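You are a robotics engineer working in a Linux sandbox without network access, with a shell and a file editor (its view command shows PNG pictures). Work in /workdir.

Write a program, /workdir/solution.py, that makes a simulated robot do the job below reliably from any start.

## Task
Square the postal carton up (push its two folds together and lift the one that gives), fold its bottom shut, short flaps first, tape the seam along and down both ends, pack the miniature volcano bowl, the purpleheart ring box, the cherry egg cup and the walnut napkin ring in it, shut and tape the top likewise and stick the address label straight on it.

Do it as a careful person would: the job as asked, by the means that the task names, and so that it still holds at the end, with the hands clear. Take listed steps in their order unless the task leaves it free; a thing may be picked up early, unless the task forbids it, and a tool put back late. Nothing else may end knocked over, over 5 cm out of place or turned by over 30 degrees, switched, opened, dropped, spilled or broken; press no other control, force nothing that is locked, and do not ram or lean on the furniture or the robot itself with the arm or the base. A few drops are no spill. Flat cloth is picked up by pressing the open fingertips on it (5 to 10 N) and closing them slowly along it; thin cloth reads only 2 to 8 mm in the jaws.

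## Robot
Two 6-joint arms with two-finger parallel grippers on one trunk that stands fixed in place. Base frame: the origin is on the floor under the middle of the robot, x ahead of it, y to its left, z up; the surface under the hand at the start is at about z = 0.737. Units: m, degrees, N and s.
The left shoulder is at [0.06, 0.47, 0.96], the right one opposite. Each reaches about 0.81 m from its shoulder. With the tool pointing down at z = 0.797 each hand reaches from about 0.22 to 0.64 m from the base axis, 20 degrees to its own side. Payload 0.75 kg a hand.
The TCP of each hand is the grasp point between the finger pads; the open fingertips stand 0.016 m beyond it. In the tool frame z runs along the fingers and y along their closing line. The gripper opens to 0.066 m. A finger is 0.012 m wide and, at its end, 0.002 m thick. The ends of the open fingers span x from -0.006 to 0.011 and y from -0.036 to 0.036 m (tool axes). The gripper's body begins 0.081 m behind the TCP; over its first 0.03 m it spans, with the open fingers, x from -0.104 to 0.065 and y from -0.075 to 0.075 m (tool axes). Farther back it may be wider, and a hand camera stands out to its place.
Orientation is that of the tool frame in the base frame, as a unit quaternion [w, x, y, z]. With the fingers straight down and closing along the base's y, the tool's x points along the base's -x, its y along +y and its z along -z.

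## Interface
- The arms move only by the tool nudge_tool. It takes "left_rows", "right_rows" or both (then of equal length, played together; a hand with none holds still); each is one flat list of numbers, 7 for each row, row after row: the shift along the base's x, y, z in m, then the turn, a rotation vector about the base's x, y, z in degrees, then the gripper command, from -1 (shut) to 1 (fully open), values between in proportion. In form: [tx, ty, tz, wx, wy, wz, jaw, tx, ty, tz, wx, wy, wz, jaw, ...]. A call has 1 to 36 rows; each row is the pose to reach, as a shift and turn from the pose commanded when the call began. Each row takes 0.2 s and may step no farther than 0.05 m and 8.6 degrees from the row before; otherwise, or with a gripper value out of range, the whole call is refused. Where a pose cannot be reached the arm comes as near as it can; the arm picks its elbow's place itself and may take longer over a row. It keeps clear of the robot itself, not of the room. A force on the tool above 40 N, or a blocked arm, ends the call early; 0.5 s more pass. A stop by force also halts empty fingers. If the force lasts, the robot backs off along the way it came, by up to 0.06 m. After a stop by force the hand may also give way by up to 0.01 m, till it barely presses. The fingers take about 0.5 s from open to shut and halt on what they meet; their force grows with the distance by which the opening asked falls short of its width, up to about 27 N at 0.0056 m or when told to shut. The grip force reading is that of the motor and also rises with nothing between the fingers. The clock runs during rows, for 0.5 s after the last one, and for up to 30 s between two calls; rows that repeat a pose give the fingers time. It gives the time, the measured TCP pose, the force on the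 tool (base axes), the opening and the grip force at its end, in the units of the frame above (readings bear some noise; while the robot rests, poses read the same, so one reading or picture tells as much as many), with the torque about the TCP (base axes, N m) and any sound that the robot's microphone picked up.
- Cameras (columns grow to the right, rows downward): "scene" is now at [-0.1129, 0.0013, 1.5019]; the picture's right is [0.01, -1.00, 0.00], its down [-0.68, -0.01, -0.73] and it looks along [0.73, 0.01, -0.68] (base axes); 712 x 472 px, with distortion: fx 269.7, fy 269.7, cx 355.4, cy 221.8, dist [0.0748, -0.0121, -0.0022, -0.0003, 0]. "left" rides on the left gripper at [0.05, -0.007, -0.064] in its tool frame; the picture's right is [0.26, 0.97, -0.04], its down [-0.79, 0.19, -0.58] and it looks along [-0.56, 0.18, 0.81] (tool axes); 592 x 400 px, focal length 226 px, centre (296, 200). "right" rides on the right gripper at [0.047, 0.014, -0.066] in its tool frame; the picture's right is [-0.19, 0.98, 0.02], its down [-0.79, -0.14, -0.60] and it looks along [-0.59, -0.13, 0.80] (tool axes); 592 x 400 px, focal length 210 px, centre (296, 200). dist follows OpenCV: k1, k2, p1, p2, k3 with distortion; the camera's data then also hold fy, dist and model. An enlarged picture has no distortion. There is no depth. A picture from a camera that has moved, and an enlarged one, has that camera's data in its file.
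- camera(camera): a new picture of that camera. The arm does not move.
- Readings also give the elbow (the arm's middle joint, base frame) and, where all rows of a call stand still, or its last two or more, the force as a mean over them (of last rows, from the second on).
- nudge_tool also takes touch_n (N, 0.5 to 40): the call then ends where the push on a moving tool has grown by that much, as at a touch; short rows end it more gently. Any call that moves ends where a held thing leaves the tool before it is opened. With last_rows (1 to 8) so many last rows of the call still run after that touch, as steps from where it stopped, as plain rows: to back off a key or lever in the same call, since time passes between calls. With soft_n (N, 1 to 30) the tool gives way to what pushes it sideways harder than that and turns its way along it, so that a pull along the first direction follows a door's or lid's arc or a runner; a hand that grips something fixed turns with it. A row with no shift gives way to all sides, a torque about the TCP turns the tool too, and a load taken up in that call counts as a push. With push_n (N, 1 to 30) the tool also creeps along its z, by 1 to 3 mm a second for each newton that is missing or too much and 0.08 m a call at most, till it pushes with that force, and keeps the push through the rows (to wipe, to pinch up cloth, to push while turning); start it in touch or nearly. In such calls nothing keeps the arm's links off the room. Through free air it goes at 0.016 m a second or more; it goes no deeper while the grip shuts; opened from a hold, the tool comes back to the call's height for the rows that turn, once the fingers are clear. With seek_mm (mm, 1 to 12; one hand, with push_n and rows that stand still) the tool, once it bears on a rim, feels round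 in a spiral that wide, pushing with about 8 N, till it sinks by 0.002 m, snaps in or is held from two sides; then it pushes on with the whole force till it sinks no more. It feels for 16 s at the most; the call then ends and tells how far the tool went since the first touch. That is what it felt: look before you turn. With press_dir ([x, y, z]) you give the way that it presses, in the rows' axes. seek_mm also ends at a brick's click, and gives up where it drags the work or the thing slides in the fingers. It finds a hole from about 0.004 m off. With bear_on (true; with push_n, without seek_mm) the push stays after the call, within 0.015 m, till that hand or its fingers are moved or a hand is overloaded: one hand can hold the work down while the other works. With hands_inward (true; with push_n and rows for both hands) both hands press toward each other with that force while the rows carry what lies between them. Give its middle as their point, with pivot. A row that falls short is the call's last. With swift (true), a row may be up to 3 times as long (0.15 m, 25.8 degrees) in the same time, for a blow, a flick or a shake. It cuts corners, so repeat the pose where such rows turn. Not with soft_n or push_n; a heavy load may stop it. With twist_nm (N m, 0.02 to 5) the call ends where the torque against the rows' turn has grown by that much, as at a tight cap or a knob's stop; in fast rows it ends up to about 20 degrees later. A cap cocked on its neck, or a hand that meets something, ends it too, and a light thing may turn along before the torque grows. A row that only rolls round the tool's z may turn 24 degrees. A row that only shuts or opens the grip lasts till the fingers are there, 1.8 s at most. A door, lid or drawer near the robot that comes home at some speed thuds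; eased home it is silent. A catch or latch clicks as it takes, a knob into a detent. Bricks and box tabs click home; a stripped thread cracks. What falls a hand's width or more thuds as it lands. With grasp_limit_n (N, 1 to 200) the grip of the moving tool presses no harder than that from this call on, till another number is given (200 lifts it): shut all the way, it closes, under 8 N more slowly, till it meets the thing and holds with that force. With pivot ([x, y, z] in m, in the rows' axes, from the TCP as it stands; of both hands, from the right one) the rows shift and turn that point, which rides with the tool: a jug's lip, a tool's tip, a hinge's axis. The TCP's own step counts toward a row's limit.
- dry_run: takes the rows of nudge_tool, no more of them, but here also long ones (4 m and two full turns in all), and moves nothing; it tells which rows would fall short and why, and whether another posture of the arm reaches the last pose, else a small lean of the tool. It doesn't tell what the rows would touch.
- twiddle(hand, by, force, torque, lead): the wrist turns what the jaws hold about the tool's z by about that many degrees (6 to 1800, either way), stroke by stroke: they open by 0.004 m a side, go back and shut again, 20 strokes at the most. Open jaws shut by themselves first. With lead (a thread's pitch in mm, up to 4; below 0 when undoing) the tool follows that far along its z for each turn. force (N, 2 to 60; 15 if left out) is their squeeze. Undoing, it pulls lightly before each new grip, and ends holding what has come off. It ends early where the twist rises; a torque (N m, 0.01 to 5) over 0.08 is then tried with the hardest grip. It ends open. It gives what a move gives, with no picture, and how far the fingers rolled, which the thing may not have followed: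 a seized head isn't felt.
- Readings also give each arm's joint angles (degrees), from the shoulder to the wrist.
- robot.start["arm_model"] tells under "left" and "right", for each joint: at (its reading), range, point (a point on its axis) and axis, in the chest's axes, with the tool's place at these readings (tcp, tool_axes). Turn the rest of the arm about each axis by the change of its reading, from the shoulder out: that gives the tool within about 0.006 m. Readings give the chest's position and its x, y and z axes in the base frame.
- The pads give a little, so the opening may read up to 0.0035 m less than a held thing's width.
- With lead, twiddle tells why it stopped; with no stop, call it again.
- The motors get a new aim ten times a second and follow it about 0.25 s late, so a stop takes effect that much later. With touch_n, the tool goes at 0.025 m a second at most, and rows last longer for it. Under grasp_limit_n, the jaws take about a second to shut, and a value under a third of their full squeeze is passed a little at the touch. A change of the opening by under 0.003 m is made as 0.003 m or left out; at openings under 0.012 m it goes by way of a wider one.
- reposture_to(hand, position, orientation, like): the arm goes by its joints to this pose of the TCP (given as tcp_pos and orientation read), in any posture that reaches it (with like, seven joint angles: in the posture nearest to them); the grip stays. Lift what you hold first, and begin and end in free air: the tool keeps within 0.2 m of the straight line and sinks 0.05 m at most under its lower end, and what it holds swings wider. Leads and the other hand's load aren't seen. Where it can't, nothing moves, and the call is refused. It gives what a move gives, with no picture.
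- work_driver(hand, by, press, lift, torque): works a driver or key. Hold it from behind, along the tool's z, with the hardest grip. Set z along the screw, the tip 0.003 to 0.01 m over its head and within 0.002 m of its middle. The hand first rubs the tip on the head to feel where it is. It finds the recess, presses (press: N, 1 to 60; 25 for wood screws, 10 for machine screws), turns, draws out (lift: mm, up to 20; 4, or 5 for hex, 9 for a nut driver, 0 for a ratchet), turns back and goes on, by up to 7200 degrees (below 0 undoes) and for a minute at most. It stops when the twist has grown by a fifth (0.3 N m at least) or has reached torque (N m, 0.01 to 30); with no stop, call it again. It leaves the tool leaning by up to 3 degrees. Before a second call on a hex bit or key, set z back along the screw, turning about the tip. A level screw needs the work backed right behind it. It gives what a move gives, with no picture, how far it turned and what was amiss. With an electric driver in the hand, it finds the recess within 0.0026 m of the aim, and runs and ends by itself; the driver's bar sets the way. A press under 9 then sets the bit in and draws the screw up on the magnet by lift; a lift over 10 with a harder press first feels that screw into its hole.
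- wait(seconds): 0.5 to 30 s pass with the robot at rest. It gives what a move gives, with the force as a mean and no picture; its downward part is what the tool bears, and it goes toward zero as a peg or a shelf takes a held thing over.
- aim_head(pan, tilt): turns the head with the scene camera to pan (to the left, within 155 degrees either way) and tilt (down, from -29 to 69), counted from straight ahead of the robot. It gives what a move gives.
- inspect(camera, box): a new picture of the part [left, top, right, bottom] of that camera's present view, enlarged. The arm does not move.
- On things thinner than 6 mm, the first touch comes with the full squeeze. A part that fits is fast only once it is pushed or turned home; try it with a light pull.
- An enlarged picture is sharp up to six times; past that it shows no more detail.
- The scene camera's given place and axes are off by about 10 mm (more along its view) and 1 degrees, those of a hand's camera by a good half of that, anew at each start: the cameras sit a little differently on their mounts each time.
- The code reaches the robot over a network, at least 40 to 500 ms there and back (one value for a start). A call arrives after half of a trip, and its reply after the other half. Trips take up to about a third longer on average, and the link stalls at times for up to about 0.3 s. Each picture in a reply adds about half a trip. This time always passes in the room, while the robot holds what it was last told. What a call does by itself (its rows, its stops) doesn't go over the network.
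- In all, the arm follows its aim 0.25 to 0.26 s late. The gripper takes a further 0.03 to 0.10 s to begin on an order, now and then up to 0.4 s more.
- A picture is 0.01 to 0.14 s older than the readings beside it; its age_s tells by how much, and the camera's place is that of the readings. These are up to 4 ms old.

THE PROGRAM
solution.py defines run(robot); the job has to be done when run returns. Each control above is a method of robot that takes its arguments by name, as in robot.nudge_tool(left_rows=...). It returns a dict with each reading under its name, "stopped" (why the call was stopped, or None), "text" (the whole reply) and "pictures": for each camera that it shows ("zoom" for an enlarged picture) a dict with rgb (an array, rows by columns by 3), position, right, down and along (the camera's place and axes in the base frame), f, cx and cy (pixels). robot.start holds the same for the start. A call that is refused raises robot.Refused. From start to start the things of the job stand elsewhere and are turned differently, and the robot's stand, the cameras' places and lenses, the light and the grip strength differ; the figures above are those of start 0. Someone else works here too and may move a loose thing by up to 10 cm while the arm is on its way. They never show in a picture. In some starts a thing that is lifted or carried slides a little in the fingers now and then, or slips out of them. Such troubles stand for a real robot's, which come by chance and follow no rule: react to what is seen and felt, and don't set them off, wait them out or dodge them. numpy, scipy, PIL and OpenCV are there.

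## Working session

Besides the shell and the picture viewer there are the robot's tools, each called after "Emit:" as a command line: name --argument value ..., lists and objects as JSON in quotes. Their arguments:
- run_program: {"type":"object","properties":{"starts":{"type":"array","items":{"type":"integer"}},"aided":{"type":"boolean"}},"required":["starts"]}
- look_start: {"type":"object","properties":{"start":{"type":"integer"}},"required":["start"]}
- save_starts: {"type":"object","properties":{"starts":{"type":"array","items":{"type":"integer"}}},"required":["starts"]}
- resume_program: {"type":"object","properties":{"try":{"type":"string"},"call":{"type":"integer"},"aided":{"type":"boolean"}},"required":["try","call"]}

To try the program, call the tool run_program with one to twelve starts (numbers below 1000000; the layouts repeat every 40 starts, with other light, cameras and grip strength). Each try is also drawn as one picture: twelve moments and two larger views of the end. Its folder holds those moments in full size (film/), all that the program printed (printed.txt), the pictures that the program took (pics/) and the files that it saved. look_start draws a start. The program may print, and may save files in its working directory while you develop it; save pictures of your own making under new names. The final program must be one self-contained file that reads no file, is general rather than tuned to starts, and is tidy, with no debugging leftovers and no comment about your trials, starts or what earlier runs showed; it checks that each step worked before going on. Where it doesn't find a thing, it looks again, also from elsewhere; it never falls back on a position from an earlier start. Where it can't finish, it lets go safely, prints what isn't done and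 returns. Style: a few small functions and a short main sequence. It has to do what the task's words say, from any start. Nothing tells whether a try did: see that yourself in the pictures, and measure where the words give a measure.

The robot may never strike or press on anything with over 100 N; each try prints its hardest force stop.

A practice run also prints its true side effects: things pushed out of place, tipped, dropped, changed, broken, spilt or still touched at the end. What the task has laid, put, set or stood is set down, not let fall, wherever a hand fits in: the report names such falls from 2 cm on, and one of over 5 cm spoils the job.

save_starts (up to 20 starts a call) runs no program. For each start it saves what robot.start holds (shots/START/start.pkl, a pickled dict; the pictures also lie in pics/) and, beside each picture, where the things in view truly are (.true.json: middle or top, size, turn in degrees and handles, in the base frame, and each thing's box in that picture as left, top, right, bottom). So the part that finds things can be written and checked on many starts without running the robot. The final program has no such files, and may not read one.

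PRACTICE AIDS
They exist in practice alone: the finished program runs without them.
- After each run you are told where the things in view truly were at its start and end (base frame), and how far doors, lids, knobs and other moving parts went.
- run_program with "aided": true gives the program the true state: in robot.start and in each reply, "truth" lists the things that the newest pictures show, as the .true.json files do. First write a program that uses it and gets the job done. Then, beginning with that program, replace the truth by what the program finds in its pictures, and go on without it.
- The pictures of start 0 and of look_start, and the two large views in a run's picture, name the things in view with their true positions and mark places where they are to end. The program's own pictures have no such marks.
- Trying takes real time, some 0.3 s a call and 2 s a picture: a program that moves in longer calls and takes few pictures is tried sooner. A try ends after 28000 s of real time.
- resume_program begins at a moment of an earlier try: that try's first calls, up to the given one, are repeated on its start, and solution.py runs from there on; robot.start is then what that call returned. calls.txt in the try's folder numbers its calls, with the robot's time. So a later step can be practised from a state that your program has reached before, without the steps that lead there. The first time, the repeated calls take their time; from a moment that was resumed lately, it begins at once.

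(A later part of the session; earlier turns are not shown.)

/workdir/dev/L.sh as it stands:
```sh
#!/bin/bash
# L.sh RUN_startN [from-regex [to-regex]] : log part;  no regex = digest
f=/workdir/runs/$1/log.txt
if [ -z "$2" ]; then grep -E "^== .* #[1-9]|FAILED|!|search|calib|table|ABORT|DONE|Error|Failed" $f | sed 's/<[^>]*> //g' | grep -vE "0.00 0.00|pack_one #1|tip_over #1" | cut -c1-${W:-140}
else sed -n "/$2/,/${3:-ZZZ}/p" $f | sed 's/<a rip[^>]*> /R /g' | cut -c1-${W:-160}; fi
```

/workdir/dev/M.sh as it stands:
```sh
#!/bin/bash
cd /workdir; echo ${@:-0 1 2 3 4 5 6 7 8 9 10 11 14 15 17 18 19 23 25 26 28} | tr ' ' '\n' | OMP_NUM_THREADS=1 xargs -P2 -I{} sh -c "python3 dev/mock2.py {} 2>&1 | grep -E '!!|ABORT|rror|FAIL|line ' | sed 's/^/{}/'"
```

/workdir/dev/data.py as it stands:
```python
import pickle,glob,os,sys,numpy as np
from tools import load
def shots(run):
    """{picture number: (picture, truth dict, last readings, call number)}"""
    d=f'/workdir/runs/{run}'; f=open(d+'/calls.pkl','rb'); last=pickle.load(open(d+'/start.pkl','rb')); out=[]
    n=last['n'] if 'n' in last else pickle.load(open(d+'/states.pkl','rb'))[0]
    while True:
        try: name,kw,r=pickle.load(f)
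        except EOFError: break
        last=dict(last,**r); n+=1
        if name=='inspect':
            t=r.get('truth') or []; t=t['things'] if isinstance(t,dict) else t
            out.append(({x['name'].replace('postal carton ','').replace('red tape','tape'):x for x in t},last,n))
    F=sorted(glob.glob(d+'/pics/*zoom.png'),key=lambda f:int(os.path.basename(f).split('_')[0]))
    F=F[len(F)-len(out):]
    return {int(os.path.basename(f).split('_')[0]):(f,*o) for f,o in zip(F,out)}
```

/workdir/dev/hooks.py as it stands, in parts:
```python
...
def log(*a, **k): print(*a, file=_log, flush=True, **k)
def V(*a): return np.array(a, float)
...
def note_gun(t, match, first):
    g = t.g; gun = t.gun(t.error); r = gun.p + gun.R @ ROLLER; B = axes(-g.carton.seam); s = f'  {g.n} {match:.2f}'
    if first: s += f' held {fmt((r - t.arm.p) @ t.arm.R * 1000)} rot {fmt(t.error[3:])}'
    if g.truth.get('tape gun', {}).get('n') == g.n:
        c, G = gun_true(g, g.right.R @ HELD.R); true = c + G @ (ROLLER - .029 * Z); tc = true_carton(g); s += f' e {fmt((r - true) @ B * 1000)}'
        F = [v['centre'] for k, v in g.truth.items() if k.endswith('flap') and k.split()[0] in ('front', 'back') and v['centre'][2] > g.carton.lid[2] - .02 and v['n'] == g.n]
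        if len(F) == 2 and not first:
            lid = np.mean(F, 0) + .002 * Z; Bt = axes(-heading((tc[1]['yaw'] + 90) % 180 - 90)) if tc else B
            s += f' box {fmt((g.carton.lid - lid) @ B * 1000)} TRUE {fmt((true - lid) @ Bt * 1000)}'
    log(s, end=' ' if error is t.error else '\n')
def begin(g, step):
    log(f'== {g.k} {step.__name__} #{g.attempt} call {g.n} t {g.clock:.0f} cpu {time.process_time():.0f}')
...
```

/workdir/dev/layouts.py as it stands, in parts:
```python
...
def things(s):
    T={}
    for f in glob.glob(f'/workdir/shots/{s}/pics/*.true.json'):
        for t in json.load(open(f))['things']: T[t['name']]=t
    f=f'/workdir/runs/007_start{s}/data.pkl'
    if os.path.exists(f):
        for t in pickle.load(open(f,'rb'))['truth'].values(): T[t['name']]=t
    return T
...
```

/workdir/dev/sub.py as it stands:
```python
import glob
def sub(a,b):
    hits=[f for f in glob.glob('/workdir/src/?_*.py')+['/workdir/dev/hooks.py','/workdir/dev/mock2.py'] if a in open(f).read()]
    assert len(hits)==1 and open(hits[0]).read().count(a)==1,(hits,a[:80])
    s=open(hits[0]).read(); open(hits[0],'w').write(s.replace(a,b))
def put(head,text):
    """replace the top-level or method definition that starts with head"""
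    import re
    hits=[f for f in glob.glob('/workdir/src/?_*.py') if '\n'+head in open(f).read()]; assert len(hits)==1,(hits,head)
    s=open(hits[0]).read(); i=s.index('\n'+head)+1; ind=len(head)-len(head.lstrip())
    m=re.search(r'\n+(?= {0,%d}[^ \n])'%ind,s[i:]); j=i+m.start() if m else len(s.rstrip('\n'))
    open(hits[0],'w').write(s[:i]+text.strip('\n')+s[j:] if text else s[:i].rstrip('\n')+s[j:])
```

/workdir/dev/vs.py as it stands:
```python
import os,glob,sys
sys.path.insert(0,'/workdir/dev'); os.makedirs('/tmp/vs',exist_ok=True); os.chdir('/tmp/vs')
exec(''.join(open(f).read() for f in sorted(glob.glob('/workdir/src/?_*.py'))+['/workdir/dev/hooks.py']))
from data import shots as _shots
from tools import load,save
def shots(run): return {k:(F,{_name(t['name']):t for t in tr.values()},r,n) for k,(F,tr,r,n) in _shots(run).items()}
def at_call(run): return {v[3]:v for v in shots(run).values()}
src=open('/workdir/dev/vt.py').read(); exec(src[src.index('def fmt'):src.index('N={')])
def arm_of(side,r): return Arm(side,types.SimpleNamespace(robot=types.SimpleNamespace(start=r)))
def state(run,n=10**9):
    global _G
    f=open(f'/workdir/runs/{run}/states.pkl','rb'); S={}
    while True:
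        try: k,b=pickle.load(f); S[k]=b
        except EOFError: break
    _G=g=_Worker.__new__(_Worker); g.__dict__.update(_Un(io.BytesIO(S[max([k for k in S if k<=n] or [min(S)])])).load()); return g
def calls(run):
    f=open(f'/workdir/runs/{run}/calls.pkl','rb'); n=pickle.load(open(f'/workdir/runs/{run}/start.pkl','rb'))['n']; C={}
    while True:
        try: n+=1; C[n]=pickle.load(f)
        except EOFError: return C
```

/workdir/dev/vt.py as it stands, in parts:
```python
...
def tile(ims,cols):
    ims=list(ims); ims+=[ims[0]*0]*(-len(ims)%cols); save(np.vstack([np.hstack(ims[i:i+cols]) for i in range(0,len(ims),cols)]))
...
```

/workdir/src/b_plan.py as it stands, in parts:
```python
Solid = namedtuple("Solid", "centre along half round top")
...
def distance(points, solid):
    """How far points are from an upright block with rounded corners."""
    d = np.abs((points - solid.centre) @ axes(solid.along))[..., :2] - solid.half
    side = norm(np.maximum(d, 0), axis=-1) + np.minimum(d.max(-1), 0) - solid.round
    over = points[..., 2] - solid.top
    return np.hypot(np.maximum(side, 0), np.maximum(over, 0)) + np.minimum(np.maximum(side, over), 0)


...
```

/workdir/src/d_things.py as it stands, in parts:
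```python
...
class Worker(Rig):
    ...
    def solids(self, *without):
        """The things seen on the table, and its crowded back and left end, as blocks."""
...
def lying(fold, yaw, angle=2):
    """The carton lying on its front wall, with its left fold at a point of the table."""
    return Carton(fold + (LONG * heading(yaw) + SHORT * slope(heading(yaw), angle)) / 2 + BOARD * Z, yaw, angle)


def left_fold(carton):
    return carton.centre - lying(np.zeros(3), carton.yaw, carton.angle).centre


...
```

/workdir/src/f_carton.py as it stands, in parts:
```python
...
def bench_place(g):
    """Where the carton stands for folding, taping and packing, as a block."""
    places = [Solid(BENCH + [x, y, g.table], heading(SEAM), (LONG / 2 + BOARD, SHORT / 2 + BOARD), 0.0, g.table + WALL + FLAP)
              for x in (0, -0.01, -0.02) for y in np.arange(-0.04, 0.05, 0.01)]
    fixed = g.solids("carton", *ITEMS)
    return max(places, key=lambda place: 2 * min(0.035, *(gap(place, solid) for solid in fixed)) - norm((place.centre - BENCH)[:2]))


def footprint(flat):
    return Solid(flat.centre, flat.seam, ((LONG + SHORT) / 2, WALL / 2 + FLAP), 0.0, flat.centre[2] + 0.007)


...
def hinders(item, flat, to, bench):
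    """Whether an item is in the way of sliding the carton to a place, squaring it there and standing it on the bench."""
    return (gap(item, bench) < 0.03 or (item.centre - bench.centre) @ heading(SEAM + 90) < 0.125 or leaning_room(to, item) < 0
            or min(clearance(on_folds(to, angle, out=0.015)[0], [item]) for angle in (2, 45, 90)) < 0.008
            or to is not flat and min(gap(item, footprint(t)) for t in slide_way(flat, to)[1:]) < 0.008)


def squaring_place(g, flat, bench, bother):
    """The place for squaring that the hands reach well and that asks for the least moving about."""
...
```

Emit:
run_program --starts '[4,6,7,8,10,13,25,26,28]' --aided true

```text
start 4: the program ran to its end; ended at 479 s after 221 calls; force stops 0; side effects: none; picture: runs/086_start4/film.png
truly, at the start (base frame, m): postal carton middle [0.36, -0.157, 0.742], turned -87.0 degrees; miniature volcano bowl middle [0.427, 0.125, 0.752], turned -98.0 degrees; postal carton inside top [0.316, -0.159, 0.819], turned -87.0 degrees; purpleheart ring box middle [0.455, 0.048, 0.762], turned -19.0 degrees; cherry egg cup middle [0.503, 0.149, 0.759], turned 61.0 degrees; walnut napkin ring middle [0.312, -0.008, 0.757], turned 141.0 degrees; address label middle [0.61, 0.07, 0.816], turned -100.0 degrees; jaw screw middle [0.39, 0.246, 0.775], turned -177.0 degrees; jaw screw middle [0.436, 0.248, 0.775], turned -177.0 degrees; jaw screw middle [0.482, 0.251, 0.775], turned -177.0 degrees; screw rack middle [0.482, 0.251, 0.759], turned -87.0 degrees; jaw screw middle [0.528, 0.254, 0.775], turned -177.0 degrees; postal carton left bottom flap middle [0.274, -0.132, 0.749], turned to 0.0 degrees (shut 90.0, open 0.0); red hex key middle [0.581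, 0.257, 0.798], turned -87.0 degrees; postal carton left wall middle [0.358, -0.127, 0.749], turned to 2.0 degrees (shut 90.0, open 0.0); postal carton front bottom flap middle [0.271, -0.162, 0.742], turned to 0.0 degrees (shut 90.0, open 0.0)
truly, at the end (base frame, m): postal carton middle [0.438, -0.061, 0.867], turned 162.0 degrees; miniature volcano bowl middle [0.427, 0.125, 0.752], turned -98.0 degrees; postal carton inside top [0.414, -0.134, 0.912], turned 162.0 degrees; purpleheart ring box middle [0.455, 0.048, 0.762], turned -19.0 degrees; cherry egg cup middle [0.503, 0.149, 0.759], turned 61.0 degrees; walnut napkin ring middle [0.305, 0.137, 0.757], turned 141.0 degrees; address label middle [0.61, 0.07, 0.816], turned -100.0 degrees; red tape gun middle [0.489, -0.465, 0.77], turned 8.0 degrees; postal carton back wall middle [0.385, -0.205, 0.867], turned to 92.6 degrees (shut 90.0, open 0.0); postal carton back bottom flap middle [0.394, -0.176, 0.941], turned to 52.7 degrees (shut 90.0, open 0.0); dovetail jaw middle [0.339, 0.509, 0.754], turned 47.0 degrees; dovetail jaw middle [0.423, 0.479, 0.754], turned -16.0 degrees; postal carton left bottom flap middle [0.477, -0.152, 0.911], turned to 93.7 degrees (shut 90.0, open 0.0); postal carton left wall middle [0.513, -0.165, 0.867], turned to 87.4 degrees (shut 90.0, open 0.0); postal carton back top flap middle [0.385, -0.204, 0.778], turned to 0.6 degrees (shut 90.0, open 0.0); jaw screw middle [0.39, 0.246, 0.775], turned -177.0 degrees
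truly, parts that move: postal carton left bottom flap turns from 90 (shut) to 0 (open) degrees: 0 at the start, 0 to 154.9 on the way, 93.7 at the end; postal carton left wall turns from 90 (shut) to 0 (open) degrees: 2 at the start, 2 to 135 on the way, 87.4 at the end; postal carton front bottom flap turns from 90 (shut) to 0 (open) degrees: 0 at the start, -1.1 to 90.4 on the way, 52.8 at the end; postal carton left top flap turns from 90 (shut) to 0 (open) degrees: 0 at the start, 0 to 0 on the way, 0 at the end; postal carton front top flap turns from 90 (shut) to 0 (open) degrees: 0 at the start, 0 to 0.7 on the way, 0.7 at the end; postal carton back top flap turns from 90 (shut) to 0 (open) degrees: 0 at the start, 0 to 1 on the way, 0.6 at the end; postal carton back wall turns from 90 (shut) to 0 (open) degrees: 178 at the start, 45 to 178 on the way, 92.6 at the end; postal carton back bottom flap turns from 90 (shut) to 0 (open) degrees: 0 at the start, -7.9 to 90.3 on the way, 52.7 at the end

start 6: the program ran to its end; ended at 610 s after 303 calls; force stops 0; side effects: none; picture: runs/086_start6/film.png
truly, at the start (base frame, m): postal carton middle [0.479, -0.125, 0.744], turned -95.0 degrees; miniature volcano bowl middle [0.376, 0.147, 0.752], turned 165.0 degrees; postal carton inside top [0.434, -0.122, 0.821], turned -95.0 degrees; purpleheart ring box middle [0.394, 0.03, 0.762], turned 65.0 degrees; cherry egg cup middle [0.481, 0.003, 0.761], turned -99.0 degrees; walnut napkin ring middle [0.478, 0.109, 0.759], turned -178.0 degrees; address label middle [0.615, 0.064, 0.817], turned -95.0 degrees; jaw screw middle [0.467, 0.268, 0.776], turned -174.0 degrees; jaw screw middle [0.512, 0.273, 0.776], turned -174.0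 degrees; postal carton back bottom flap middle [0.378, -0.268, 0.753], turned to 0.0 degrees (shut 90.0, open 0.0); screw rack middle [0.558, 0.277, 0.761], turned -84.0 degrees; postal carton front bottom flap middle [0.39, -0.118, 0.744], turned to 0.0 degrees (shut 90.0, open 0.0); postal carton back wall middle [0.467, -0.275, 0.753], turned to 178.0 degrees (shut 90.0, open 0.0); postal carton left bottom flap middle [0.397, -0.088, 0.75], turned to 0.0 degrees (shut 90.0, open 0.0); red hex key middle [0.658, 0.287, 0.799], turned -84.0 degrees; label feeder middle [0.641, 0.062, 0.78], turned -95.0 degrees
truly, at the end (base frame, m): postal carton middle [0.442, -0.072, 0.869], turned 161.0 degrees; miniature volcano bowl middle [0.362, 0.276, 0.752], turned 103.0 degrees; postal carton inside top [0.418, -0.145, 0.913], turned 161.0 degrees; purpleheart ring box middle [0.381, 0.219, 0.762], turned 66.0 degrees; cherry egg cup middle [0.478, 0.184, 0.761], turned -96.0 degrees; walnut napkin ring middle [0.478, 0.109, 0.759], turned -178.0 degrees; address label middle [0.615, 0.064, 0.817], turned -95.0 degrees; red tape gun middle [0.469, -0.485, 0.771], turned 38.0 degrees; dovetail jaw middle [0.401, 0.435, 0.756], turned -32.0 degrees; postal carton back wall middle [0.387, -0.216, 0.869], turned to 92.6 degrees (shut 90.0, open 0.0); postal carton back bottom flap middle [0.397, -0.187, 0.942], turned to 52.6 degrees (shut 90.0, open 0.0); duster middle [0.43, -0.794, 0.759], its own corners [[0.478, -0.77, 0.743], [0.514, -0.851, 0.761], [0.317, -0.842, 0.743], [0.414, -0.702, 0.743]], 31% lying open; dovetail jaw middle [0.44, 0.519, 0.756], turned 114.0 degrees; postal carton left bottom flap middle [0.48, -0.164, 0.915], turned to 90.2 degrees (shut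 90.0, open 0.0); postal carton left wall middle [0.516, -0.178, 0.869], turned to 87.4 degrees (shut 90.0, open 0.0); jaw screw middle [0.467, 0.268, 0.776], turned -174.0 degrees
truly, parts that move: postal carton back bottom flap turns from 90 (shut) to 0 (open) degrees: 0 at the start, -9.8 to 90.3 on the way, 52.6 at the end; postal carton front bottom flap turns from 90 (shut) to 0 (open) degrees: 0 at the start, -1.3 to 90.3 on the way, 52.6 at the end; postal carton back wall turns from 90 (shut) to 0 (open) degrees: 178 at the start, 45 to 178 on the way, 92.6 at the end; postal carton left bottom flap turns from 90 (shut) to 0 (open) degrees: 0 at the start, 0 to 154 on the way, 90.2 at the end; postal carton left wall turns from 90 (shut) to 0 (open) degrees: 2 at the start, 2 to 135 on the way, 87.4 at the end; postal carton left top flap turns from 90 (shut) to 0 (open) degrees: 0 at the start, -0.2 to 0 on the way, -0.2 at the end; postal carton front top flap turns from 90 (shut) to 0 (open) degrees: 0 at the start, 0 to 1.5 on the way, 1.3 at the end; postal carton back top flap turns from 90 (shut) to 0 (open) degrees: 0 at the start, -0.1 to 1.5 on the way, 0.1 at the end

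start 7: the program ran to its end; ended at 512 s after 228 calls; force stops 0; side effects: none; picture: runs/086_start7/film.png
truly, at the start (base frame, m): postal carton middle [0.473, -0.124, 0.737], turned -75.0 degrees; miniature volcano bowl middle [0.461, 0.034, 0.746], turned -83.0 degrees; postal carton inside top [0.43, -0.135, 0.814], turned -75.0 degrees; purpleheart ring box middle [0.295, 0.096, 0.756], turned -143.0 degrees; cherry egg cup middle [0.355, 0.146, 0.755], turned -115.0 degrees; walnut napkin ring middle [0.392, 0.043, 0.751], turned 124.0 degrees; address label middle [0.576, 0.11, 0.81], turned -76.0 degrees; jaw screw middle [0.359, 0.239, 0.769], turned -163.0 degrees; postal carton front bottom flap middle [0.387, -0.146, 0.737], turned to 0.0 degrees (shut 90.0, open 0.0); postal carton back bottom flap middle [0.426, -0.291, 0.746], turned to 0.0 degrees (shut 90.0, open 0.0); postal carton left bottom flap middle [0.384, -0.116, 0.743], turned to 0.0 degrees (shut 90.0, open 0.0); jaw screw middle [0.403, 0.252, 0.769], turned -163.0 degrees; jaw screw middle [0.446, 0.266, 0.769], turned -163.0 degrees; postal carton back wall middle [0.512, -0.268, 0.746], turned to 178.0 degrees (shut 90.0, open 0.0); postal carton left wall middle [0.466, -0.094, 0.743], turned to 2.0 degrees (shut 90.0, open 0.0); screw rack middle [0.446, 0.266, 0.754], turned -73.0 degrees
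truly, at the end (base frame, m): postal carton middle [0.429, -0.058, 0.862], turned 162.0 degrees; miniature volcano bowl middle [0.461, 0.034, 0.746], turned -83.0 degrees; postal carton inside top [0.405, -0.131, 0.906], turned 162.0 degrees; purpleheart ring box middle [0.295, 0.096, 0.756], turned -143.0 degrees; cherry egg cup middle [0.355, 0.146, 0.755], turned -115.0 degrees; walnut napkin ring middle [0.438, 0.127, 0.751], turned 123.0 degrees; address label middle [0.576, 0.11, 0.81], turned -76.0 degrees; red tape gun middle [0.555, -0.474, 0.764], turned 57.0 degrees; dovetail jaw middle [0.33, 0.486, 0.749], turned 9.0 degrees; duster middle [0.506, -0.783, 0.752], its own corners [[0.549, -0.751, 0.736], [0.598, -0.825, 0.754], [0.402, -0.85, 0.736], [0.474, -0.695, 0.736]], 31% lying open; dovetail jaw middle [0.393, 0.541, 0.749], turned 160.0 degrees; dovetail jaw middle [0.298, 0.597, 0.749], turned 62.0 degrees; jaw screw middle [0.359, 0.239, 0.769], turned -163.0 degrees; jaw screw middle [0.403, 0.252, 0.769], turned -163.0 degrees; red hex key middle [0.542, 0.296, 0.792], turned -73.0 degrees; jaw screw middle [0.446, 0.266, 0.769], turned -163.0 degrees
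truly, parts that move: postal carton front bottom flap turns from 90 (shut) to 0 (open) degrees: 0 at the start, -1.2 to 90.5 on the way, 52.8 at the end; postal carton back bottom flap turns from 90 (shut) to 0 (open) degrees: 0 at the start, -8.9 to 90.5 on the way, 52.8 at the end; postal carton left bottom flap turns from 90 (shut) to 0 (open) degrees: 0 at the start, 0 to 150.6 on the way, 90.9 at the end; postal carton back wall turns from 90 (shut) to 0 (open) degrees: 178 at the start, 45 to 178 on the way, 92.5 at the end; postal carton left wall turns from 90 (shut) to 0 (open) degrees: 2 at the start, 2 to 135 on the way, 87.5 at the end; postal carton left top flap turns from 90 (shut) to 0 (open) degrees: 0 at the start, 0 to 0 on the way, 0 at the end; postal carton front top flap turns from 90 (shut) to 0 (open) degrees: 0 at the start, 0 to 0.3 on the way, 0.3 at the end; postal carton back top flap turns from 90 (shut) to 0 (open) degrees: 0 at the start, -0.1 to 1.2 on the way, 1 at the end

start 8: the program ran to its end; ended at 494 s after 238 calls; force stops 0; side effects: none; picture: runs/086_start8/film.png
truly, at the start (base frame, m): postal carton middle [0.426, -0.071, 0.74], turned -60.0 degrees; miniature volcano bowl middle [0.369, 0.163, 0.749], turned -44.0 degrees; postal carton inside top [0.388, -0.093, 0.817], turned -60.0 degrees; purpleheart ring box middle [0.399, 0.245, 0.758], turned -89.0 degrees; cherry egg cup middle [0.306, 0.091, 0.758], turned -13.0 degrees; walnut napkin ring middle [0.281, 0.194, 0.754], turned 80.0 degrees; address label middle [0.526, 0.18, 0.814], turned -66.0 degrees; red hex key middle [0.493, 0.303, 0.796], turned -98.0 degrees; jaw screw middle [0.44, 0.311, 0.773], turned 172.0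 degrees; jaw screw middle [0.394, 0.318, 0.773], turned 172.0 degrees; jaw screw middle [0.349, 0.325, 0.773], turned 172.0 degrees; label feeder middle [0.55, 0.191, 0.776], turned -66.0 degrees; screw rack middle [0.394, 0.318, 0.757], turned -98.0 degrees; jaw screw middle [0.303, 0.331, 0.773], turned 172.0 degrees; postal carton left bottom flap middle [0.338, -0.088, 0.747], turned to 0.0 degrees (shut 90.0, open 0.0); postal carton front bottom flap middle [0.35, -0.116, 0.74], turned to 0.0 degrees (shut 90.0, open 0.0)
truly, at the end (base frame, m): postal carton middle [0.451, -0.062, 0.865], turned 162.0 degrees; miniature volcano bowl middle [0.369, 0.163, 0.749], turned -44.0 degrees; postal carton inside top [0.427, -0.135, 0.91], turned 162.0 degrees; purpleheart ring box middle [0.399, 0.245, 0.758], turned -89.0 degrees; cherry egg cup middle [0.432, 0.123, 0.758], turned -13.0 degrees; walnut napkin ring middle [0.281, 0.194, 0.754], turned 80.0 degrees; address label middle [0.526, 0.18, 0.814], turned -66.0 degrees; red tape gun middle [0.549, -0.396, 0.768], turned 0.0 degrees; postal carton back bottom flap middle [0.406, -0.177, 0.939], turned to 52.7 degrees (shut 90.0, open 0.0); postal carton back wall middle [0.397, -0.205, 0.865], turned to 92.6 degrees (shut 90.0, open 0.0); postal carton left bottom flap middle [0.49, -0.154, 0.908], turned to 95.0 degrees (shut 90.0, open 0.0); postal carton left wall middle [0.525, -0.167, 0.865], turned to 87.4 degrees (shut 90.0, open 0.0); jaw screw middle [0.303, 0.331, 0.773], turned 172.0 degrees; postal carton back top flap middle [0.397, -0.205, 0.776], turned to 0.4 degrees (shut 90.0, open 0.0); jaw screw middle [0.349, 0.325, 0.773], turned 172.0 degrees; postal carton left top flap middle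 [0.525, -0.167, 0.78], turned to -0.0 degrees (shut 90.0, open 0.0)
truly, parts that move: postal carton left bottom flap turns from 90 (shut) to 0 (open) degrees: 0 at the start, 0 to 156 on the way, 95 at the end; postal carton front bottom flap turns from 90 (shut) to 0 (open) degrees: 0 at the start, -1.3 to 90.5 on the way, 52.7 at the end; postal carton left wall turns from 90 (shut) to 0 (open) degrees: 2 at the start, 2 to 135 on the way, 87.4 at the end; postal carton left top flap turns from 90 (shut) to 0 (open) degrees: 0 at the start, 0 to 0 on the way, -0 at the end; postal carton front top flap turns from 90 (shut) to 0 (open) degrees: 0 at the start, 0 to 1 on the way, 0.8 at the end; postal carton back top flap turns from 90 (shut) to 0 (open) degrees: 0 at the start, 0 to 1.2 on the way, 0.4 at the end; postal carton back wall turns from 90 (shut) to 0 (open) degrees: 178 at the start, 45 to 178 on the way, 92.6 at the end; postal carton back bottom flap turns from 90 (shut) to 0 (open) degrees: 0 at the start, -9.9 to 90.5 on the way, 52.7 at the end

start 10: the program ran to its end; ended at 482 s after 214 calls; force stops 0; side effects: none; picture: runs/086_start10/film.png
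truly, at the start (base frame, m): postal carton middle [0.42, -0.167, 0.749], turned -79.0 degrees; miniature volcano bowl middle [0.344, 0.145, 0.757], turned -107.0 degrees; postal carton inside top [0.376, -0.176, 0.825], turned -79.0 degrees; purpleheart ring box middle [0.396, 0.031, 0.768], turned -119.0 degrees; cherry egg cup middle [0.475, 0.034, 0.768], turned 121.0 degrees; walnut napkin ring middle [0.454, 0.161, 0.763], turned 3.0 degrees; address label middle [0.601, 0.083, 0.822], turned -102.0 degrees; postal carton left bottom flap middle [0.331, -0.154, 0.755], turned to 0.0 degrees (shut 90.0, open 0.0); postal carton front bottom flap middle [0.333, -0.184, 0.749], turned to 0.0 degrees (shut 90.0, open 0.0); postal carton left wall middle [0.414, -0.138, 0.755], turned to 2.0 degrees (shut 90.0, open 0.0); postal carton back bottom flap middle [0.361, -0.331, 0.758], turned to 0.0 degrees (shut 90.0, open 0.0); screw rack middle [0.518, 0.252, 0.765], turned -111.0 degrees; postal carton back wall middle [0.449, -0.314, 0.758], turned to 178.0 degrees (shut 90.0, open 0.0); red hex key middle [0.611, 0.215, 0.804], turned -111.0 degrees; postal carton left top flap middle [0.498, -0.122, 0.755], turned to 0.0 degrees (shut 90.0, open 0.0); postal carton front top flap middle [0.507, -0.15, 0.749], turned to 0.0 degrees (shut 90.0, open 0.0)
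truly, at the end (base frame, m): postal carton middle [0.427, -0.06, 0.873], turned 162.0 degrees; miniature volcano bowl middle [0.344, 0.145, 0.757], turned -107.0 degrees; postal carton inside top [0.403, -0.133, 0.918], turned 162.0 degrees; purpleheart ring box middle [0.396, 0.031, 0.768], turned -119.0 degrees; cherry egg cup middle [0.475, 0.034, 0.768], turned 121.0 degrees; walnut napkin ring middle [0.454, 0.161, 0.763], turned 3.0 degrees; address label middle [0.601, 0.083, 0.822], turned -102.0 degrees; red tape gun middle [0.515, -0.493, 0.776], turned 9.0 degrees; dovetail jaw middle [0.397, 0.446, 0.76], turned -4.0 degrees; postal carton back wall middle [0.372, -0.204, 0.873], turned to 92.6 degrees (shut 90.0, open 0.0); postal carton back bottom flap middle [0.382, -0.175, 0.947], turned to 52.8 degrees (shut 90.0, open 0.0); dovetail jaw middle [0.429, 0.55, 0.76], turned 42.0 degrees; duster middle [0.441, -0.799, 0.764], its own corners [[0.489, -0.774, 0.748], [0.525, -0.855, 0.766], [0.328, -0.848, 0.748], [0.424, -0.707, 0.748]], 31% lying open; postal carton left bottom flap middle [0.465, -0.152, 0.917], turned to 94.8 degrees (shut 90.0, open 0.0); postal carton left wall middle [0.501, -0.166, 0.873], turned to 87.4 degrees (shut 90.0, open 0.0); postal carton back top flap middle [0.372, -0.203, 0.785], turned to 1.4 degrees (shut 90.0, open 0.0)
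truly, parts that move: postal carton left bottom flap turns from 90 (shut) to 0 (open) degrees: 0 at the start, 0 to 154.6 on the way, 94.8 at the end; postal carton front bottom flap turns from 90 (shut) to 0 (open) degrees: 0 at the start, -1.2 to 90.5 on the way, 52.8 at the end; postal carton left wall turns from 90 (shut) to 0 (open) degrees: 2 at the start, 2 to 135 on the way, 87.4 at the end; postal carton back bottom flap turns from 90 (shut) to 0 (open) degrees: 0 at the start, -9.4 to 90.5 on the way, 52.8 at the end; postal carton back wall turns from 90 (shut) to 0 (open) degrees: 178 at the start, 45 to 178 on the way, 92.6 at the end; postal carton left top flap turns from 90 (shut) to 0 (open) degrees: 0 at the start, 0 to 0 on the way, -0 at the end; postal carton front top flap turns from 90 (shut) to 0 (open) degrees: 0 at the start, 0 to 0.2 on the way, 0.2 at the end; postal carton back top flap turns from 90 (shut) to 0 (open) degrees: 0 at the start, 0 to 1.4 on the way, 1.4 at the end

start 13: the program ran to its end; ended at 693 s after 329 calls; force stops 0; side effects: none; picture: runs/086_start13/film.png
truly, at the start (base frame, m): postal carton middle [0.37, -0.13, 0.74], turned -94.0 degrees; miniature volcano bowl middle [0.264, 0.101, 0.748], turned -169.0 degrees; postal carton inside top [0.325, -0.127, 0.816], turned -94.0 degrees; purpleheart ring box middle [0.643, -0.097, 0.757], turned 65.0 degrees; cherry egg cup middle [0.391, 0.122, 0.759], turned 98.0 degrees; walnut napkin ring middle [0.344, 0.066, 0.754], turned 83.0 degrees; address label middle [0.522, 0.084, 0.813], turned -81.0 degrees; jaw screw middle [0.366, 0.217, 0.772], turned -169.0 degrees; jaw screw middle [0.411, 0.225, 0.772], turned -169.0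 degrees; postal carton back wall middle [0.36, -0.279, 0.749], turned to 178.0 degrees (shut 90.0, open 0.0); jaw screw middle [0.457, 0.234, 0.772], turned -169.0 degrees; postal carton left wall middle [0.372, -0.099, 0.746], turned to 2.0 degrees (shut 90.0, open 0.0); postal carton back top flap middle [0.449, -0.285, 0.749], turned to 0.0 degrees (shut 90.0, open 0.0); postal carton back bottom flap middle [0.271, -0.273, 0.749], turned to 0.0 degrees (shut 90.0, open 0.0); postal carton front top flap middle [0.458, -0.135, 0.74], turned to 0.0 degrees (shut 90.0, open 0.0); postal carton left top flap middle [0.456, -0.105, 0.746], turned to 0.0 degrees (shut 90.0, open 0.0)
truly, at the end (base frame, m): postal carton middle [0.453, -0.065, 0.864], turned 162.0 degrees; miniature volcano bowl middle [0.361, 0.135, 0.748], turned 71.0 degrees; postal carton inside top [0.429, -0.138, 0.909], turned 162.0 degrees; purpleheart ring box middle [0.421, 0.11, 0.757], turned -37.0 degrees; cherry egg cup middle [0.301, 0.176, 0.759], turned 98.0 degrees; walnut napkin ring middle [0.423, 0.157, 0.754], turned 144.0 degrees; address label middle [0.522, 0.084, 0.813], turned -81.0 degrees; red tape gun middle [0.487, -0.473, 0.767], turned -40.0 degrees; postal carton back bottom flap middle [0.409, -0.18, 0.938], turned to 52.7 degrees (shut 90.0, open 0.0); postal carton back wall middle [0.399, -0.209, 0.864], turned to 92.6 degrees (shut 90.0, open 0.0); postal carton left bottom flap middle [0.492, -0.156, 0.91], turned to 91.4 degrees (shut 90.0, open 0.0); postal carton left wall middle [0.528, -0.17, 0.864], turned to 87.4 degrees (shut 90.0, open 0.0); dovetail jaw middle [0.274, 0.473, 0.751], turned 9.0 degrees; postal carton back top flap middle [0.399,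 -0.208, 0.776], turned to 1.6 degrees (shut 90.0, open 0.0); postal carton right bottom flap middle [0.36, -0.117, 0.91], turned to 92.0 degrees (shut 90.0, open 0.0); dovetail jaw middle [0.302, 0.601, 0.751], turned 52.0 degrees
truly, parts that move: postal carton back wall turns from 90 (shut) to 0 (open) degrees: 178 at the start, 45 to 178 on the way, 92.6 at the end; postal carton left wall turns from 90 (shut) to 0 (open) degrees: 2 at the start, 2 to 135 on the way, 87.4 at the end; postal carton back top flap turns from 90 (shut) to 0 (open) degrees: 0 at the start, 0 to 2.2 on the way, 1.6 at the end; postal carton back bottom flap turns from 90 (shut) to 0 (open) degrees: 0 at the start, -10.3 to 90.4 on the way, 52.7 at the end; postal carton front top flap turns from 90 (shut) to 0 (open) degrees: 0 at the start, -0.6 to 0.5 on the way, 0 at the end; postal carton left top flap turns from 90 (shut) to 0 (open) degrees: 0 at the start, 0 to 0.8 on the way, 0.5 at the end; postal carton left bottom flap turns from 90 (shut) to 0 (open) degrees: 0 at the start, 0 to 151.7 on the way, 91.4 at the end; postal carton front bottom flap turns from 90 (shut) to 0 (open) degrees: 0 at the start, -1.4 to 90.4 on the way, 52.7 at the end

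start 25: the program ran to its end; ended at 454 s after 226 calls; force stops 0; side effects: none; picture: runs/086_start25/film.png
truly, at the start (base frame, m): postal carton middle [0.381, 0.011, 0.75], turned -80.0 degrees; miniature volcano bowl middle [0.296, 0.233, 0.758], turned 178.0 degrees; postal carton inside top [0.337, 0.003, 0.827], turned -80.0 degrees; purpleheart ring box middle [0.404, 0.201, 0.768], turned -165.0 degrees; cherry egg cup middle [0.262, 0.13, 0.769], turned -73.0 degrees; walnut napkin ring middle [0.36, 0.257, 0.765], turned -106.0 degrees; address label middle [0.517, 0.225, 0.823], turned -99.0 degrees; jaw screw middle [0.325, 0.348, 0.782], turned -158.0 degrees; jaw screw middle [0.367, 0.365, 0.782], turned -158.0 degrees; postal carton left bottom flap middle [0.293, 0.026, 0.756], turned to 0.0 degrees (shut 90.0, open 0.0); postal carton front bottom flap middle [0.294, -0.005, 0.75], turned to 0.0 degrees (shut 90.0, open 0.0); jaw screw middle [0.41, 0.382, 0.782], turned -158.0 degrees; red hex key middle [0.503, 0.419, 0.805], turned -68.0 degrees; postal carton left wall middle [0.376, 0.04, 0.756], turned to 2.0 degrees (shut 90.0, open 0.0); jaw screw middle [0.453, 0.399, 0.782], turned -158.0 degrees; screw rack middle [0.41, 0.382, 0.767], turned -68.0 degrees
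truly, at the end (base frame, m): postal carton middle [0.449, -0.071, 0.875], turned 161.0 degrees; miniature volcano bowl middle [0.296, 0.233, 0.758], turned 178.0 degrees; postal carton inside top [0.425, -0.144, 0.919], turned 161.0 degrees; purpleheart ring box middle [0.404, 0.201, 0.768], turned -165.0 degrees; cherry egg cup middle [0.439, 0.295, 0.769], turned -57.0 degrees; walnut napkin ring middle [0.36, 0.257, 0.765], turned -106.0 degrees; address label middle [0.517, 0.225, 0.823], turned -99.0 degrees; postal carton back bottom flap middle [0.404, -0.186, 0.948], turned to 52.6 degrees (shut 90.0, open 0.0); postal carton back wall middle [0.394, -0.214, 0.875], turned to 92.6 degrees (shut 90.0, open 0.0); postal carton left bottom flap middle [0.487, -0.163, 0.919], turned to 93.0 degrees (shut 90.0, open 0.0); postal carton left wall middle [0.523, -0.177, 0.875], turned to 87.4 degrees (shut 90.0, open 0.0); red tape gun middle [0.508, -0.341, 0.777], turned -6.0 degrees; postal carton front bottom flap middle [0.439, -0.1, 0.948], turned to 52.6 degrees (shut 90.0, open 0.0); postal carton back top flap middle [0.394, -0.213, 0.786], turned to 1.6 degrees (shut 90.0, open 0.0); postal carton right bottom flap middle [0.356, -0.122, 0.919], turned to 93.2 degrees (shut 90.0, open 0.0); postal carton left top flap middle [0.523, -0.177, 0.79], turned to 0.0 degrees (shut 90.0, open 0.0)
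truly, parts that move: postal carton left bottom flap turns from 90 (shut) to 0 (open) degrees: 0 at the start, 0 to 154.2 on the way, 93 at the end; postal carton front bottom flap turns from 90 (shut) to 0 (open) degrees: 0 at the start, -1.3 to 90.5 on the way, 52.6 at the end; postal carton left wall turns from 90 (shut) to 0 (open) degrees: 2 at the start, 2 to 135 on the way, 87.4 at the end; postal carton left top flap turns from 90 (shut) to 0 (open) degrees: 0 at the start, 0 to 0 on the way, 0 at the end; postal carton front top flap turns from 90 (shut) to 0 (open) degrees: 0 at the start, 0 to 0.7 on the way, 0.6 at the end; postal carton back top flap turns from 90 (shut) to 0 (open) degrees: 0 at the start, 0 to 1.6 on the way, 1.6 at the end; postal carton back wall turns from 90 (shut) to 0 (open) degrees: 178 at the start, 45 to 178 on the way, 92.6 at the end; postal carton back bottom flap turns from 90 (shut) to 0 (open) degrees: 0 at the start, -9.1 to 90.5 on the way, 52.6 at the end

start 26: the program ran to its end; ended at 477 s after 249 calls; force stops 0; side effects: none; picture: runs/086_start26/film.png
truly, at the start (base frame, m): postal carton middle [0.372, -0.2, 0.743], turned -97.0 degrees; miniature volcano bowl middle [0.455, -0.019, 0.752], turned 62.0 degrees; postal carton inside top [0.328, -0.194, 0.82], turned -97.0 degrees; purpleheart ring box middle [0.402, 0.1, 0.762], turned -109.0 degrees; cherry egg cup middle [0.306, 0.032, 0.762], turned -10.0 degrees; walnut napkin ring middle [0.34, 0.105, 0.757], turned -75.0 degrees; address label middle [0.58, 0.0, 0.816], turned -122.0 degrees; postal carton left wall middle [0.376, -0.17, 0.749], turned to 2.0 degrees (shut 90.0, open 0.0); postal carton left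 top flap middle [0.46, -0.181, 0.749], turned to 0.0 degrees (shut 90.0, open 0.0); postal carton front top flap middle [0.46, -0.211, 0.743], turned to 0.0 degrees (shut 90.0, open 0.0); jaw screw middle [0.409, 0.218, 0.775], turned 155.0 degrees; postal carton back wall middle [0.353, -0.348, 0.752], turned to 178.0 degrees (shut 90.0, open 0.0); postal carton back top flap middle [0.441, -0.36, 0.752], turned to 0.0 degrees (shut 90.0, open 0.0); postal carton left bottom flap middle [0.292, -0.159, 0.749], turned to 0.0 degrees (shut 90.0, open 0.0); postal carton front bottom flap middle [0.284, -0.188, 0.743], turned to 0.0 degrees (shut 90.0, open 0.0); red hex key middle [0.583, 0.137, 0.798], turned -115.0 degrees
truly, at the end (base frame, m): postal carton middle [0.432, -0.054, 0.868], turned 162.0 degrees; miniature volcano bowl middle [0.442, 0.049, 0.752], turned 83.0 degrees; postal carton inside top [0.408, -0.127, 0.912], turned 162.0 degrees; purpleheart ring box middle [0.402, 0.1, 0.762], turned -109.0 degrees; cherry egg cup middle [0.3, 0.184, 0.762], turned -9.0 degrees; walnut napkin ring middle [0.34, 0.105, 0.757], turned -75.0 degrees; address label middle [0.58, 0.0, 0.816], turned -122.0 degrees; red tape gun middle [0.455, -0.548, 0.77], turned 32.0 degrees; dovetail jaw middle [0.367, 0.469, 0.755], turned 22.0 degrees; dovetail jaw middle [0.358, 0.35, 0.755], turned -10.0 degrees; duster middle [0.396, -0.851, 0.758], its own corners [[0.444, -0.825, 0.742], [0.481, -0.906, 0.76], [0.285, -0.902, 0.742], [0.378, -0.759, 0.742]], 31% lying open; dovetail jaw middle [0.492, 0.559, 0.755], turned 140.0 degrees; jaw screw middle [0.409, 0.218, 0.775], turned 155.0 degrees; postal carton back wall middle [0.379, -0.199, 0.868], turned to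 92.6 degrees (shut 90.0, open 0.0); dovetail jaw middle [0.553, 0.515, 0.755], turned 72.0 degrees; postal carton back bottom flap middle [0.388, -0.17, 0.942], turned to 52.6 degrees (shut 90.0, open 0.0)
truly, parts that move: postal carton left wall turns from 90 (shut) to 0 (open) degrees: 2 at the start, 2 to 135 on the way, 87.4 at the end; postal carton left top flap turns from 90 (shut) to 0 (open) degrees: 0 at the start, 0 to 0 on the way, 0 at the end; postal carton front top flap turns from 90 (shut) to 0 (open) degrees: 0 at the start, 0 to 0.2 on the way, 0.2 at the end; postal carton back wall turns from 90 (shut) to 0 (open) degrees: 178 at the start, 45 to 178 on the way, 92.6 at the end; postal carton back top flap turns from 90 (shut) to 0 (open) degrees: 0 at the start, 0 to 1.2 on the way, 1.2 at the end; postal carton left bottom flap turns from 90 (shut) to 0 (open) degrees: 0 at the start, 0 to 155.5 on the way, 96.5 at the end; postal carton front bottom flap turns from 90 (shut) to 0 (open) degrees: 0 at the start, -1.2 to 90.5 on the way, 52.6 at the end; postal carton back bottom flap turns from 90 (shut) to 0 (open) degrees: 0 at the start, -9.5 to 90.5 on the way, 52.6 at the end

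start 28: the program ran to its end; ended at 447 s after 225 calls; force stops 0; side effects: none; picture: runs/086_start28/film.png
truly, at the start (base frame, m): postal carton middle [0.38, -0.021, 0.742], turned -87.0 degrees; miniature volcano bowl middle [0.284, 0.175, 0.75], turned 37.0 degrees; postal carton inside top [0.335, -0.023, 0.819], turned -87.0 degrees; purpleheart ring box middle [0.649, 0.098, 0.76], turned 5.0 degrees; cherry egg cup middle [0.365, 0.213, 0.762], turned 164.0 degrees; walnut napkin ring middle [0.398, 0.282, 0.755], turned -82.0 degrees; address label middle [0.563, 0.238, 0.815], turned -112.0 degrees; postal carton back wall middle [0.388, -0.17, 0.751], turned to 178.0 degrees (shut 90.0, open 0.0); postal carton back bottom flap middle [0.299, -0.175, 0.751], turned to 0.0 degrees (shut 90.0, open 0.0); postal carton left wall middle [0.378, 0.009, 0.748], turned to 2.0 degrees (shut 90.0, open 0.0); postal carton front bottom flap middle [0.291, -0.025, 0.742], turned to 0.0 degrees (shut 90.0, open 0.0); postal carton left bottom flap middle [0.293, 0.005, 0.748], turned to 0.0 degrees (shut 90.0, open 0.0); jaw screw middle [0.332, 0.392, 0.774], turned 178.0 degrees; jaw screw middle [0.378, 0.39, 0.774], turned 178.0 degrees; postal carton back top flap middle [0.477, -0.166, 0.751], turned to 0.0 degrees (shut 90.0, open 0.0); red hex key middle [0.524, 0.385, 0.797], turned -92.0 degrees
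truly, at the end (base frame, m): postal carton middle [0.446, -0.06, 0.867], turned 162.0 degrees; miniature volcano bowl middle [0.301, 0.284, 0.75], turned 56.0 degrees; postal carton inside top [0.423, -0.133, 0.911], turned 162.0 degrees; purpleheart ring box middle [0.649, 0.098, 0.76], turned 5.0 degrees; cherry egg cup middle [0.365, 0.213, 0.762], turned 164.0 degrees; walnut napkin ring middle [0.398, 0.282, 0.755], turned -82.0 degrees; address label middle [0.563, 0.238, 0.815], turned -112.0 degrees; red tape gun middle [0.476, -0.37, 0.769], turned 40.0 degrees; postal carton back bottom flap middle [0.403, -0.175, 0.941], turned to 52.6 degrees (shut 90.0, open 0.0); postal carton back wall middle [0.394, -0.204, 0.867], turned to 92.6 degrees (shut 90.0, open 0.0); postal carton left bottom flap middle [0.486, -0.151, 0.913], turned to 90.3 degrees (shut 90.0, open 0.0); postal carton left wall middle [0.522, -0.164, 0.867], turned to 87.4 degrees (shut 90.0, open 0.0); jaw screw middle [0.332, 0.392, 0.774], turned 178.0 degrees; postal carton back top flap middle [0.394, -0.204, 0.778], turned to 0.7 degrees (shut 90.0, open 0.0); jaw screw middle [0.378, 0.39, 0.774], turned 178.0 degrees; postal carton right bottom flap middle [0.354, -0.112, 0.912], turned to 92.4 degrees (shut 90.0, open 0.0)
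truly, parts that move: postal carton back wall turns from 90 (shut) to 0 (open) degrees: 178 at the start, 45 to 178 on the way, 92.6 at the end; postal carton back bottom flap turns from 90 (shut) to 0 (open) degrees: 0 at the start, -9.5 to 90.5 on the way, 52.6 at the end; postal carton left wall turns from 90 (shut) to 0 (open) degrees: 2 at the start, 2 to 135 on the way, 87.4 at the end; postal carton front bottom flap turns from 90 (shut) to 0 (open) degrees: 0 at the start, -1.4 to 90.4 on the way, 52.6 at the end; postal carton left bottom flap turns from 90 (shut) to 0 (open) degrees: 0 at the start, 0 to 150 on the way, 90.3 at the end; postal carton back top flap turns from 90 (shut) to 0 (open) degrees: 0 at the start, 0 to 1.1 on the way, 0.7 at the end; postal carton left top flap turns from 90 (shut) to 0 (open) degrees: 0 at the start, 0 to 0 on the way, 0 at the end; postal carton front top flap turns from 90 (shut) to 0 (open) degrees: 0 at the start, 0 to 0.4 on the way, 0.4 at the end
```

```bash
cd /workdir/dev; grep -n "def note_gun" -A12 hooks.py | grep -n "error is"; python3 - <<'EOF'
from sub import *
sub("log(s, end=' ' if error is t.error else '\\n')","log(s, end='\\n' if first else ' ')")
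EOF
./M.sh 1; for s in 4 6 7 8 10 13 25 26 28; do echo "# $s"; ./L.sh 086_start$s | grep -vE "calib|ABORT|NameError"; done; grep -E "place|shift" ../runs/086_start{6,13}/log.txt | cut -d: -f2- | cut -c1-130
```

```text
10:90-    log(s, end=' ' if error is t.error else '\n')
# 4
table e 0.6
  ! 180 stopped in row 29 (left hand): the held thing left the tool
# 6
table e 3.7
== 0 square_up #1 call 186 t 339 cpu 28
  search carton 0.36 0.51
# 7
table e 2.9
  search carton 0.30 0.51
# 8
table e 2.9
  search carton 0.33 0.50
  !! limit 199 left -99 sing 71 62 57 0 34 13 71 -51 n:203/_run_code:88/fold_short_flaps:1069
  !! limit 202 left -99 sing 72 63 55 0 18 12 87 -43 n:203/_run_code:88/fold_short_flaps:1073
# 10
table e 0.5
  search carton 0.32 0.52
# 13
table e -0.1
  !! tight swing right 11
  search ring box 0.05 0.86
  196 FAILED the ring box was moved @1012: 359 -61 740 yaw -80 tilt 0 a -1 
== 0 square_up #1 call 202 t 396 cpu 30
  ! 288 stopped in row 28 (left hand): the held thing left the tool
  ! 289 stopped (right hand): the held thing left the tool
# 25
table e 1.8
  search egg cup 0.51 0.73
  !! limit 187 left -99 sing 73 59 56 0 34 21 73 -51 n:203/_run_code:88/fold_short_flaps:1069
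  !! limit 190 left -99 sing 74 60 56 0 18 19 88 -45 n:203/_run_code:88/fold_short_flaps:1073
# 26
table e 3.3
# 28
table e 0.8
  search carton 0.32 0.49
  place 471 -198 -94 -> 380 -200 -94 bench 400 -125 746
  shift egg cup left 477 5 746 -> 480 180 746 0 -24 -24 -18 -18 -17 ease 83 100 -0.97
  shift ring box left 393 31 746 -> 380 220 746 0 -23 -21 -21 -19 -19 ease 72 100 -1.00
  place 384 -199 -95 -> 384 -199 -95 bench 400 -125 746
  place 390 -171 -98 -> 360 -180 -90 bench 400 -125 746
  place 360 -177 -92 -> 360 -177 -92 bench 400 -125 746
  shift volcano bowl left 372 147 746 -> 360 280 746 -60 -135 -135 -134 -103 -100 ease 84 100 -0.97
  place 361 -202 -94 -> 360 -140 -75 bench 400 -125 738
  shift egg cup left 390 124 738 -> 300 180 738 0 -211 -209 -91 -43 -24 ease 72 100 -1.00
  shift napkin ring left 344 68 738 -> 420 160 738 60 -207 -99 -87 -60 -48 ease 100 71 -1.00
  shift ring box right 638 -96 738 -> 420 40 738 0 -229 -228 -227 -226 -225 ease 55 100 -0.87
  shift volcano bowl left 262 102 738 -> 360 140 738 -120 -208 -208 -207 -207 -20 ease 93 34 -0.97
  place 368 -132 -80 -> 360 -140 -75 bench 400 -125 738
  shift ring box left 423 43 738 -> 300 80 738 20 -285 -275 -239 -234 ease -15 85 -1.00
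  place 368 -132 -80 -> 360 -140 -75 bench 400 -125 738
  shift ring box left 418 79 738 -> 300 80 738 -20 -282 -273 -237 -233 ease -14 70 -1.00
  place 362 -142 -78 -> 362 -142 -78 bench 400 -125 738
  shift ring box left 299 79 738 -> 420 100 738 -80 -344 -304 -257 ease 99 51 -0.97
```

```bash
cd /workdir/dev && W=170 ./L.sh 086_start6 "place 384" "place 390"; for s in 4 6 7 8 10 13 25 26 28; do grep -E "bench" ../runs/086_start$s/log.txt | tail -1 | sed 's/.*bench/bench/' | tr '\n' ' '; grep -B1 "== 2 " ../runs/086_start$s/log.txt | head -1 | cut -c1-60; done; cat > x3.py <<'EOF'
from vs import *
ims=[]
for run in ('086_start13','083_start15','086_start28'):
    g=state(run,0); bench=bench_place(g); flat=lying(left_fold(g.carton),g.carton.yaw); to=squaring_place(g,flat,bench,.15)
    u,v=np.meshgrid(np.arange(.42,-.56,-.002),np.arange(.72,.15,-.002)); P=np.dstack([v,u,0*u+g.table]); im=np.full(u.shape+(3,),255,np.uint8)
    def dr(s,c,fill=False): d=distance(P,s._replace(top=9)); im[(d<0)&(fill|(d>-.004))]=c
    for s in g.solids('carton',*ITEMS): dr(s,(150,150,150),True)
    for n in ITEMS: dr(g.things[n].solid,(0,160,0),True)
    dr(footprint(flat),(200,150,0)); dr(footprint(to),(255,0,0)); dr(bench,(0,0,255))
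    for x in np.arange(.24,.56,.02):
        for y in np.arange(-.04,.36,.02):
            it=Solid(V(x,y,g.table),X,(0,0),.025,g.table+.04); cv2.circle(im,(int((.42-y)*500),int((.72-x)*500)),2,(255,0,0) if hinders(it,flat,to,bench) else (0,200,200),-1)
    ims.append(im)
tile(ims,3)
EOF
python3 x3.py
```

```text
  place 384 -199 -95 -> 384 -199 -95 bench 400 -125 746
  156 carton 0.48 384 -199 -95 3 0 0 0 0 | e -1 2 yaw -96 tilt 0 a 2 
  174 up -4 0 force 27 span 0.346: 393 -104 744 yaw -95 tilt 0 a 2  | l -26 -32 14 F -0 1 0 g 66 | r 4 45 5 F -0 -1 -3 g 43
  176 span 0.326: 399 -99 744 yaw -97 tilt 0 a 2  | l -7 -13 9 F -4 3 4 g 65 | r 0 13 -1 F 1 -1 -3 g 43
  178 square: 403 -99 744 yaw -99 tilt 0 a 2  | l -2 -8 10 F 2 -2 2 g 65 | r -4 5 -9 F -4 -5 -1 g 43
  182 over: 402 -98 744 yaw -98 tilt 0 a 2  | l 1 1 -2 F 5 -2 -3 g 66 | r -2 -0 -11 F -5 -8 0 g 43
  186 carton 0.48 390 -171 -98 3 0 0 -0 0 | e -1 1 yaw -98 tilt 0 a 2 
== 0 square_up #1 call 186 t 339 cpu 28
  place 390 -171 -98 -> 360 -180 -90 bench 400 -125 746
bench 400 -125 742   177 carton 0.50 409 -128 -18 97 -0 -1 0 0 | e -5 -0 yaw 16
bench 400 -125 746   261 carton 0.44 418 -138 -17 103 -0 -0 -0 -0 | e 1 2 yaw 1
bench 400 -125 738   189 carton 0.41 410 -132 -18 97 -0 -1 3 -0 | e ? yaw 162 t
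bench 400 -125 742   196 carton 0.40 420 -138 -19 103 0 -1 3 -0 | e ? yaw 161 t
bench 400 -125 747   172 carton 0.37 403 -127 -18 91 -1 -1 4 1 | e 4 3 yaw 162 
bench 400 -125 738   285 carton 0.50 420 -132 -18 103 0 -0 -3 1 | e -1 2 yaw 16
bench 400 -125 750   184 carton 0.50 423 -137 -18 104 -0 -0 -4 0 | e ? yaw 161 
bench 400 -125 744   207 carton 0.47 408 -129 -18 95 -1 -1 3 -0 | e -2 -2 yaw 1
bench 400 -125 741   186 carton 0.47 415 -130 -19 102 0 -2 1 1 | e ? yaw 161 ti
```

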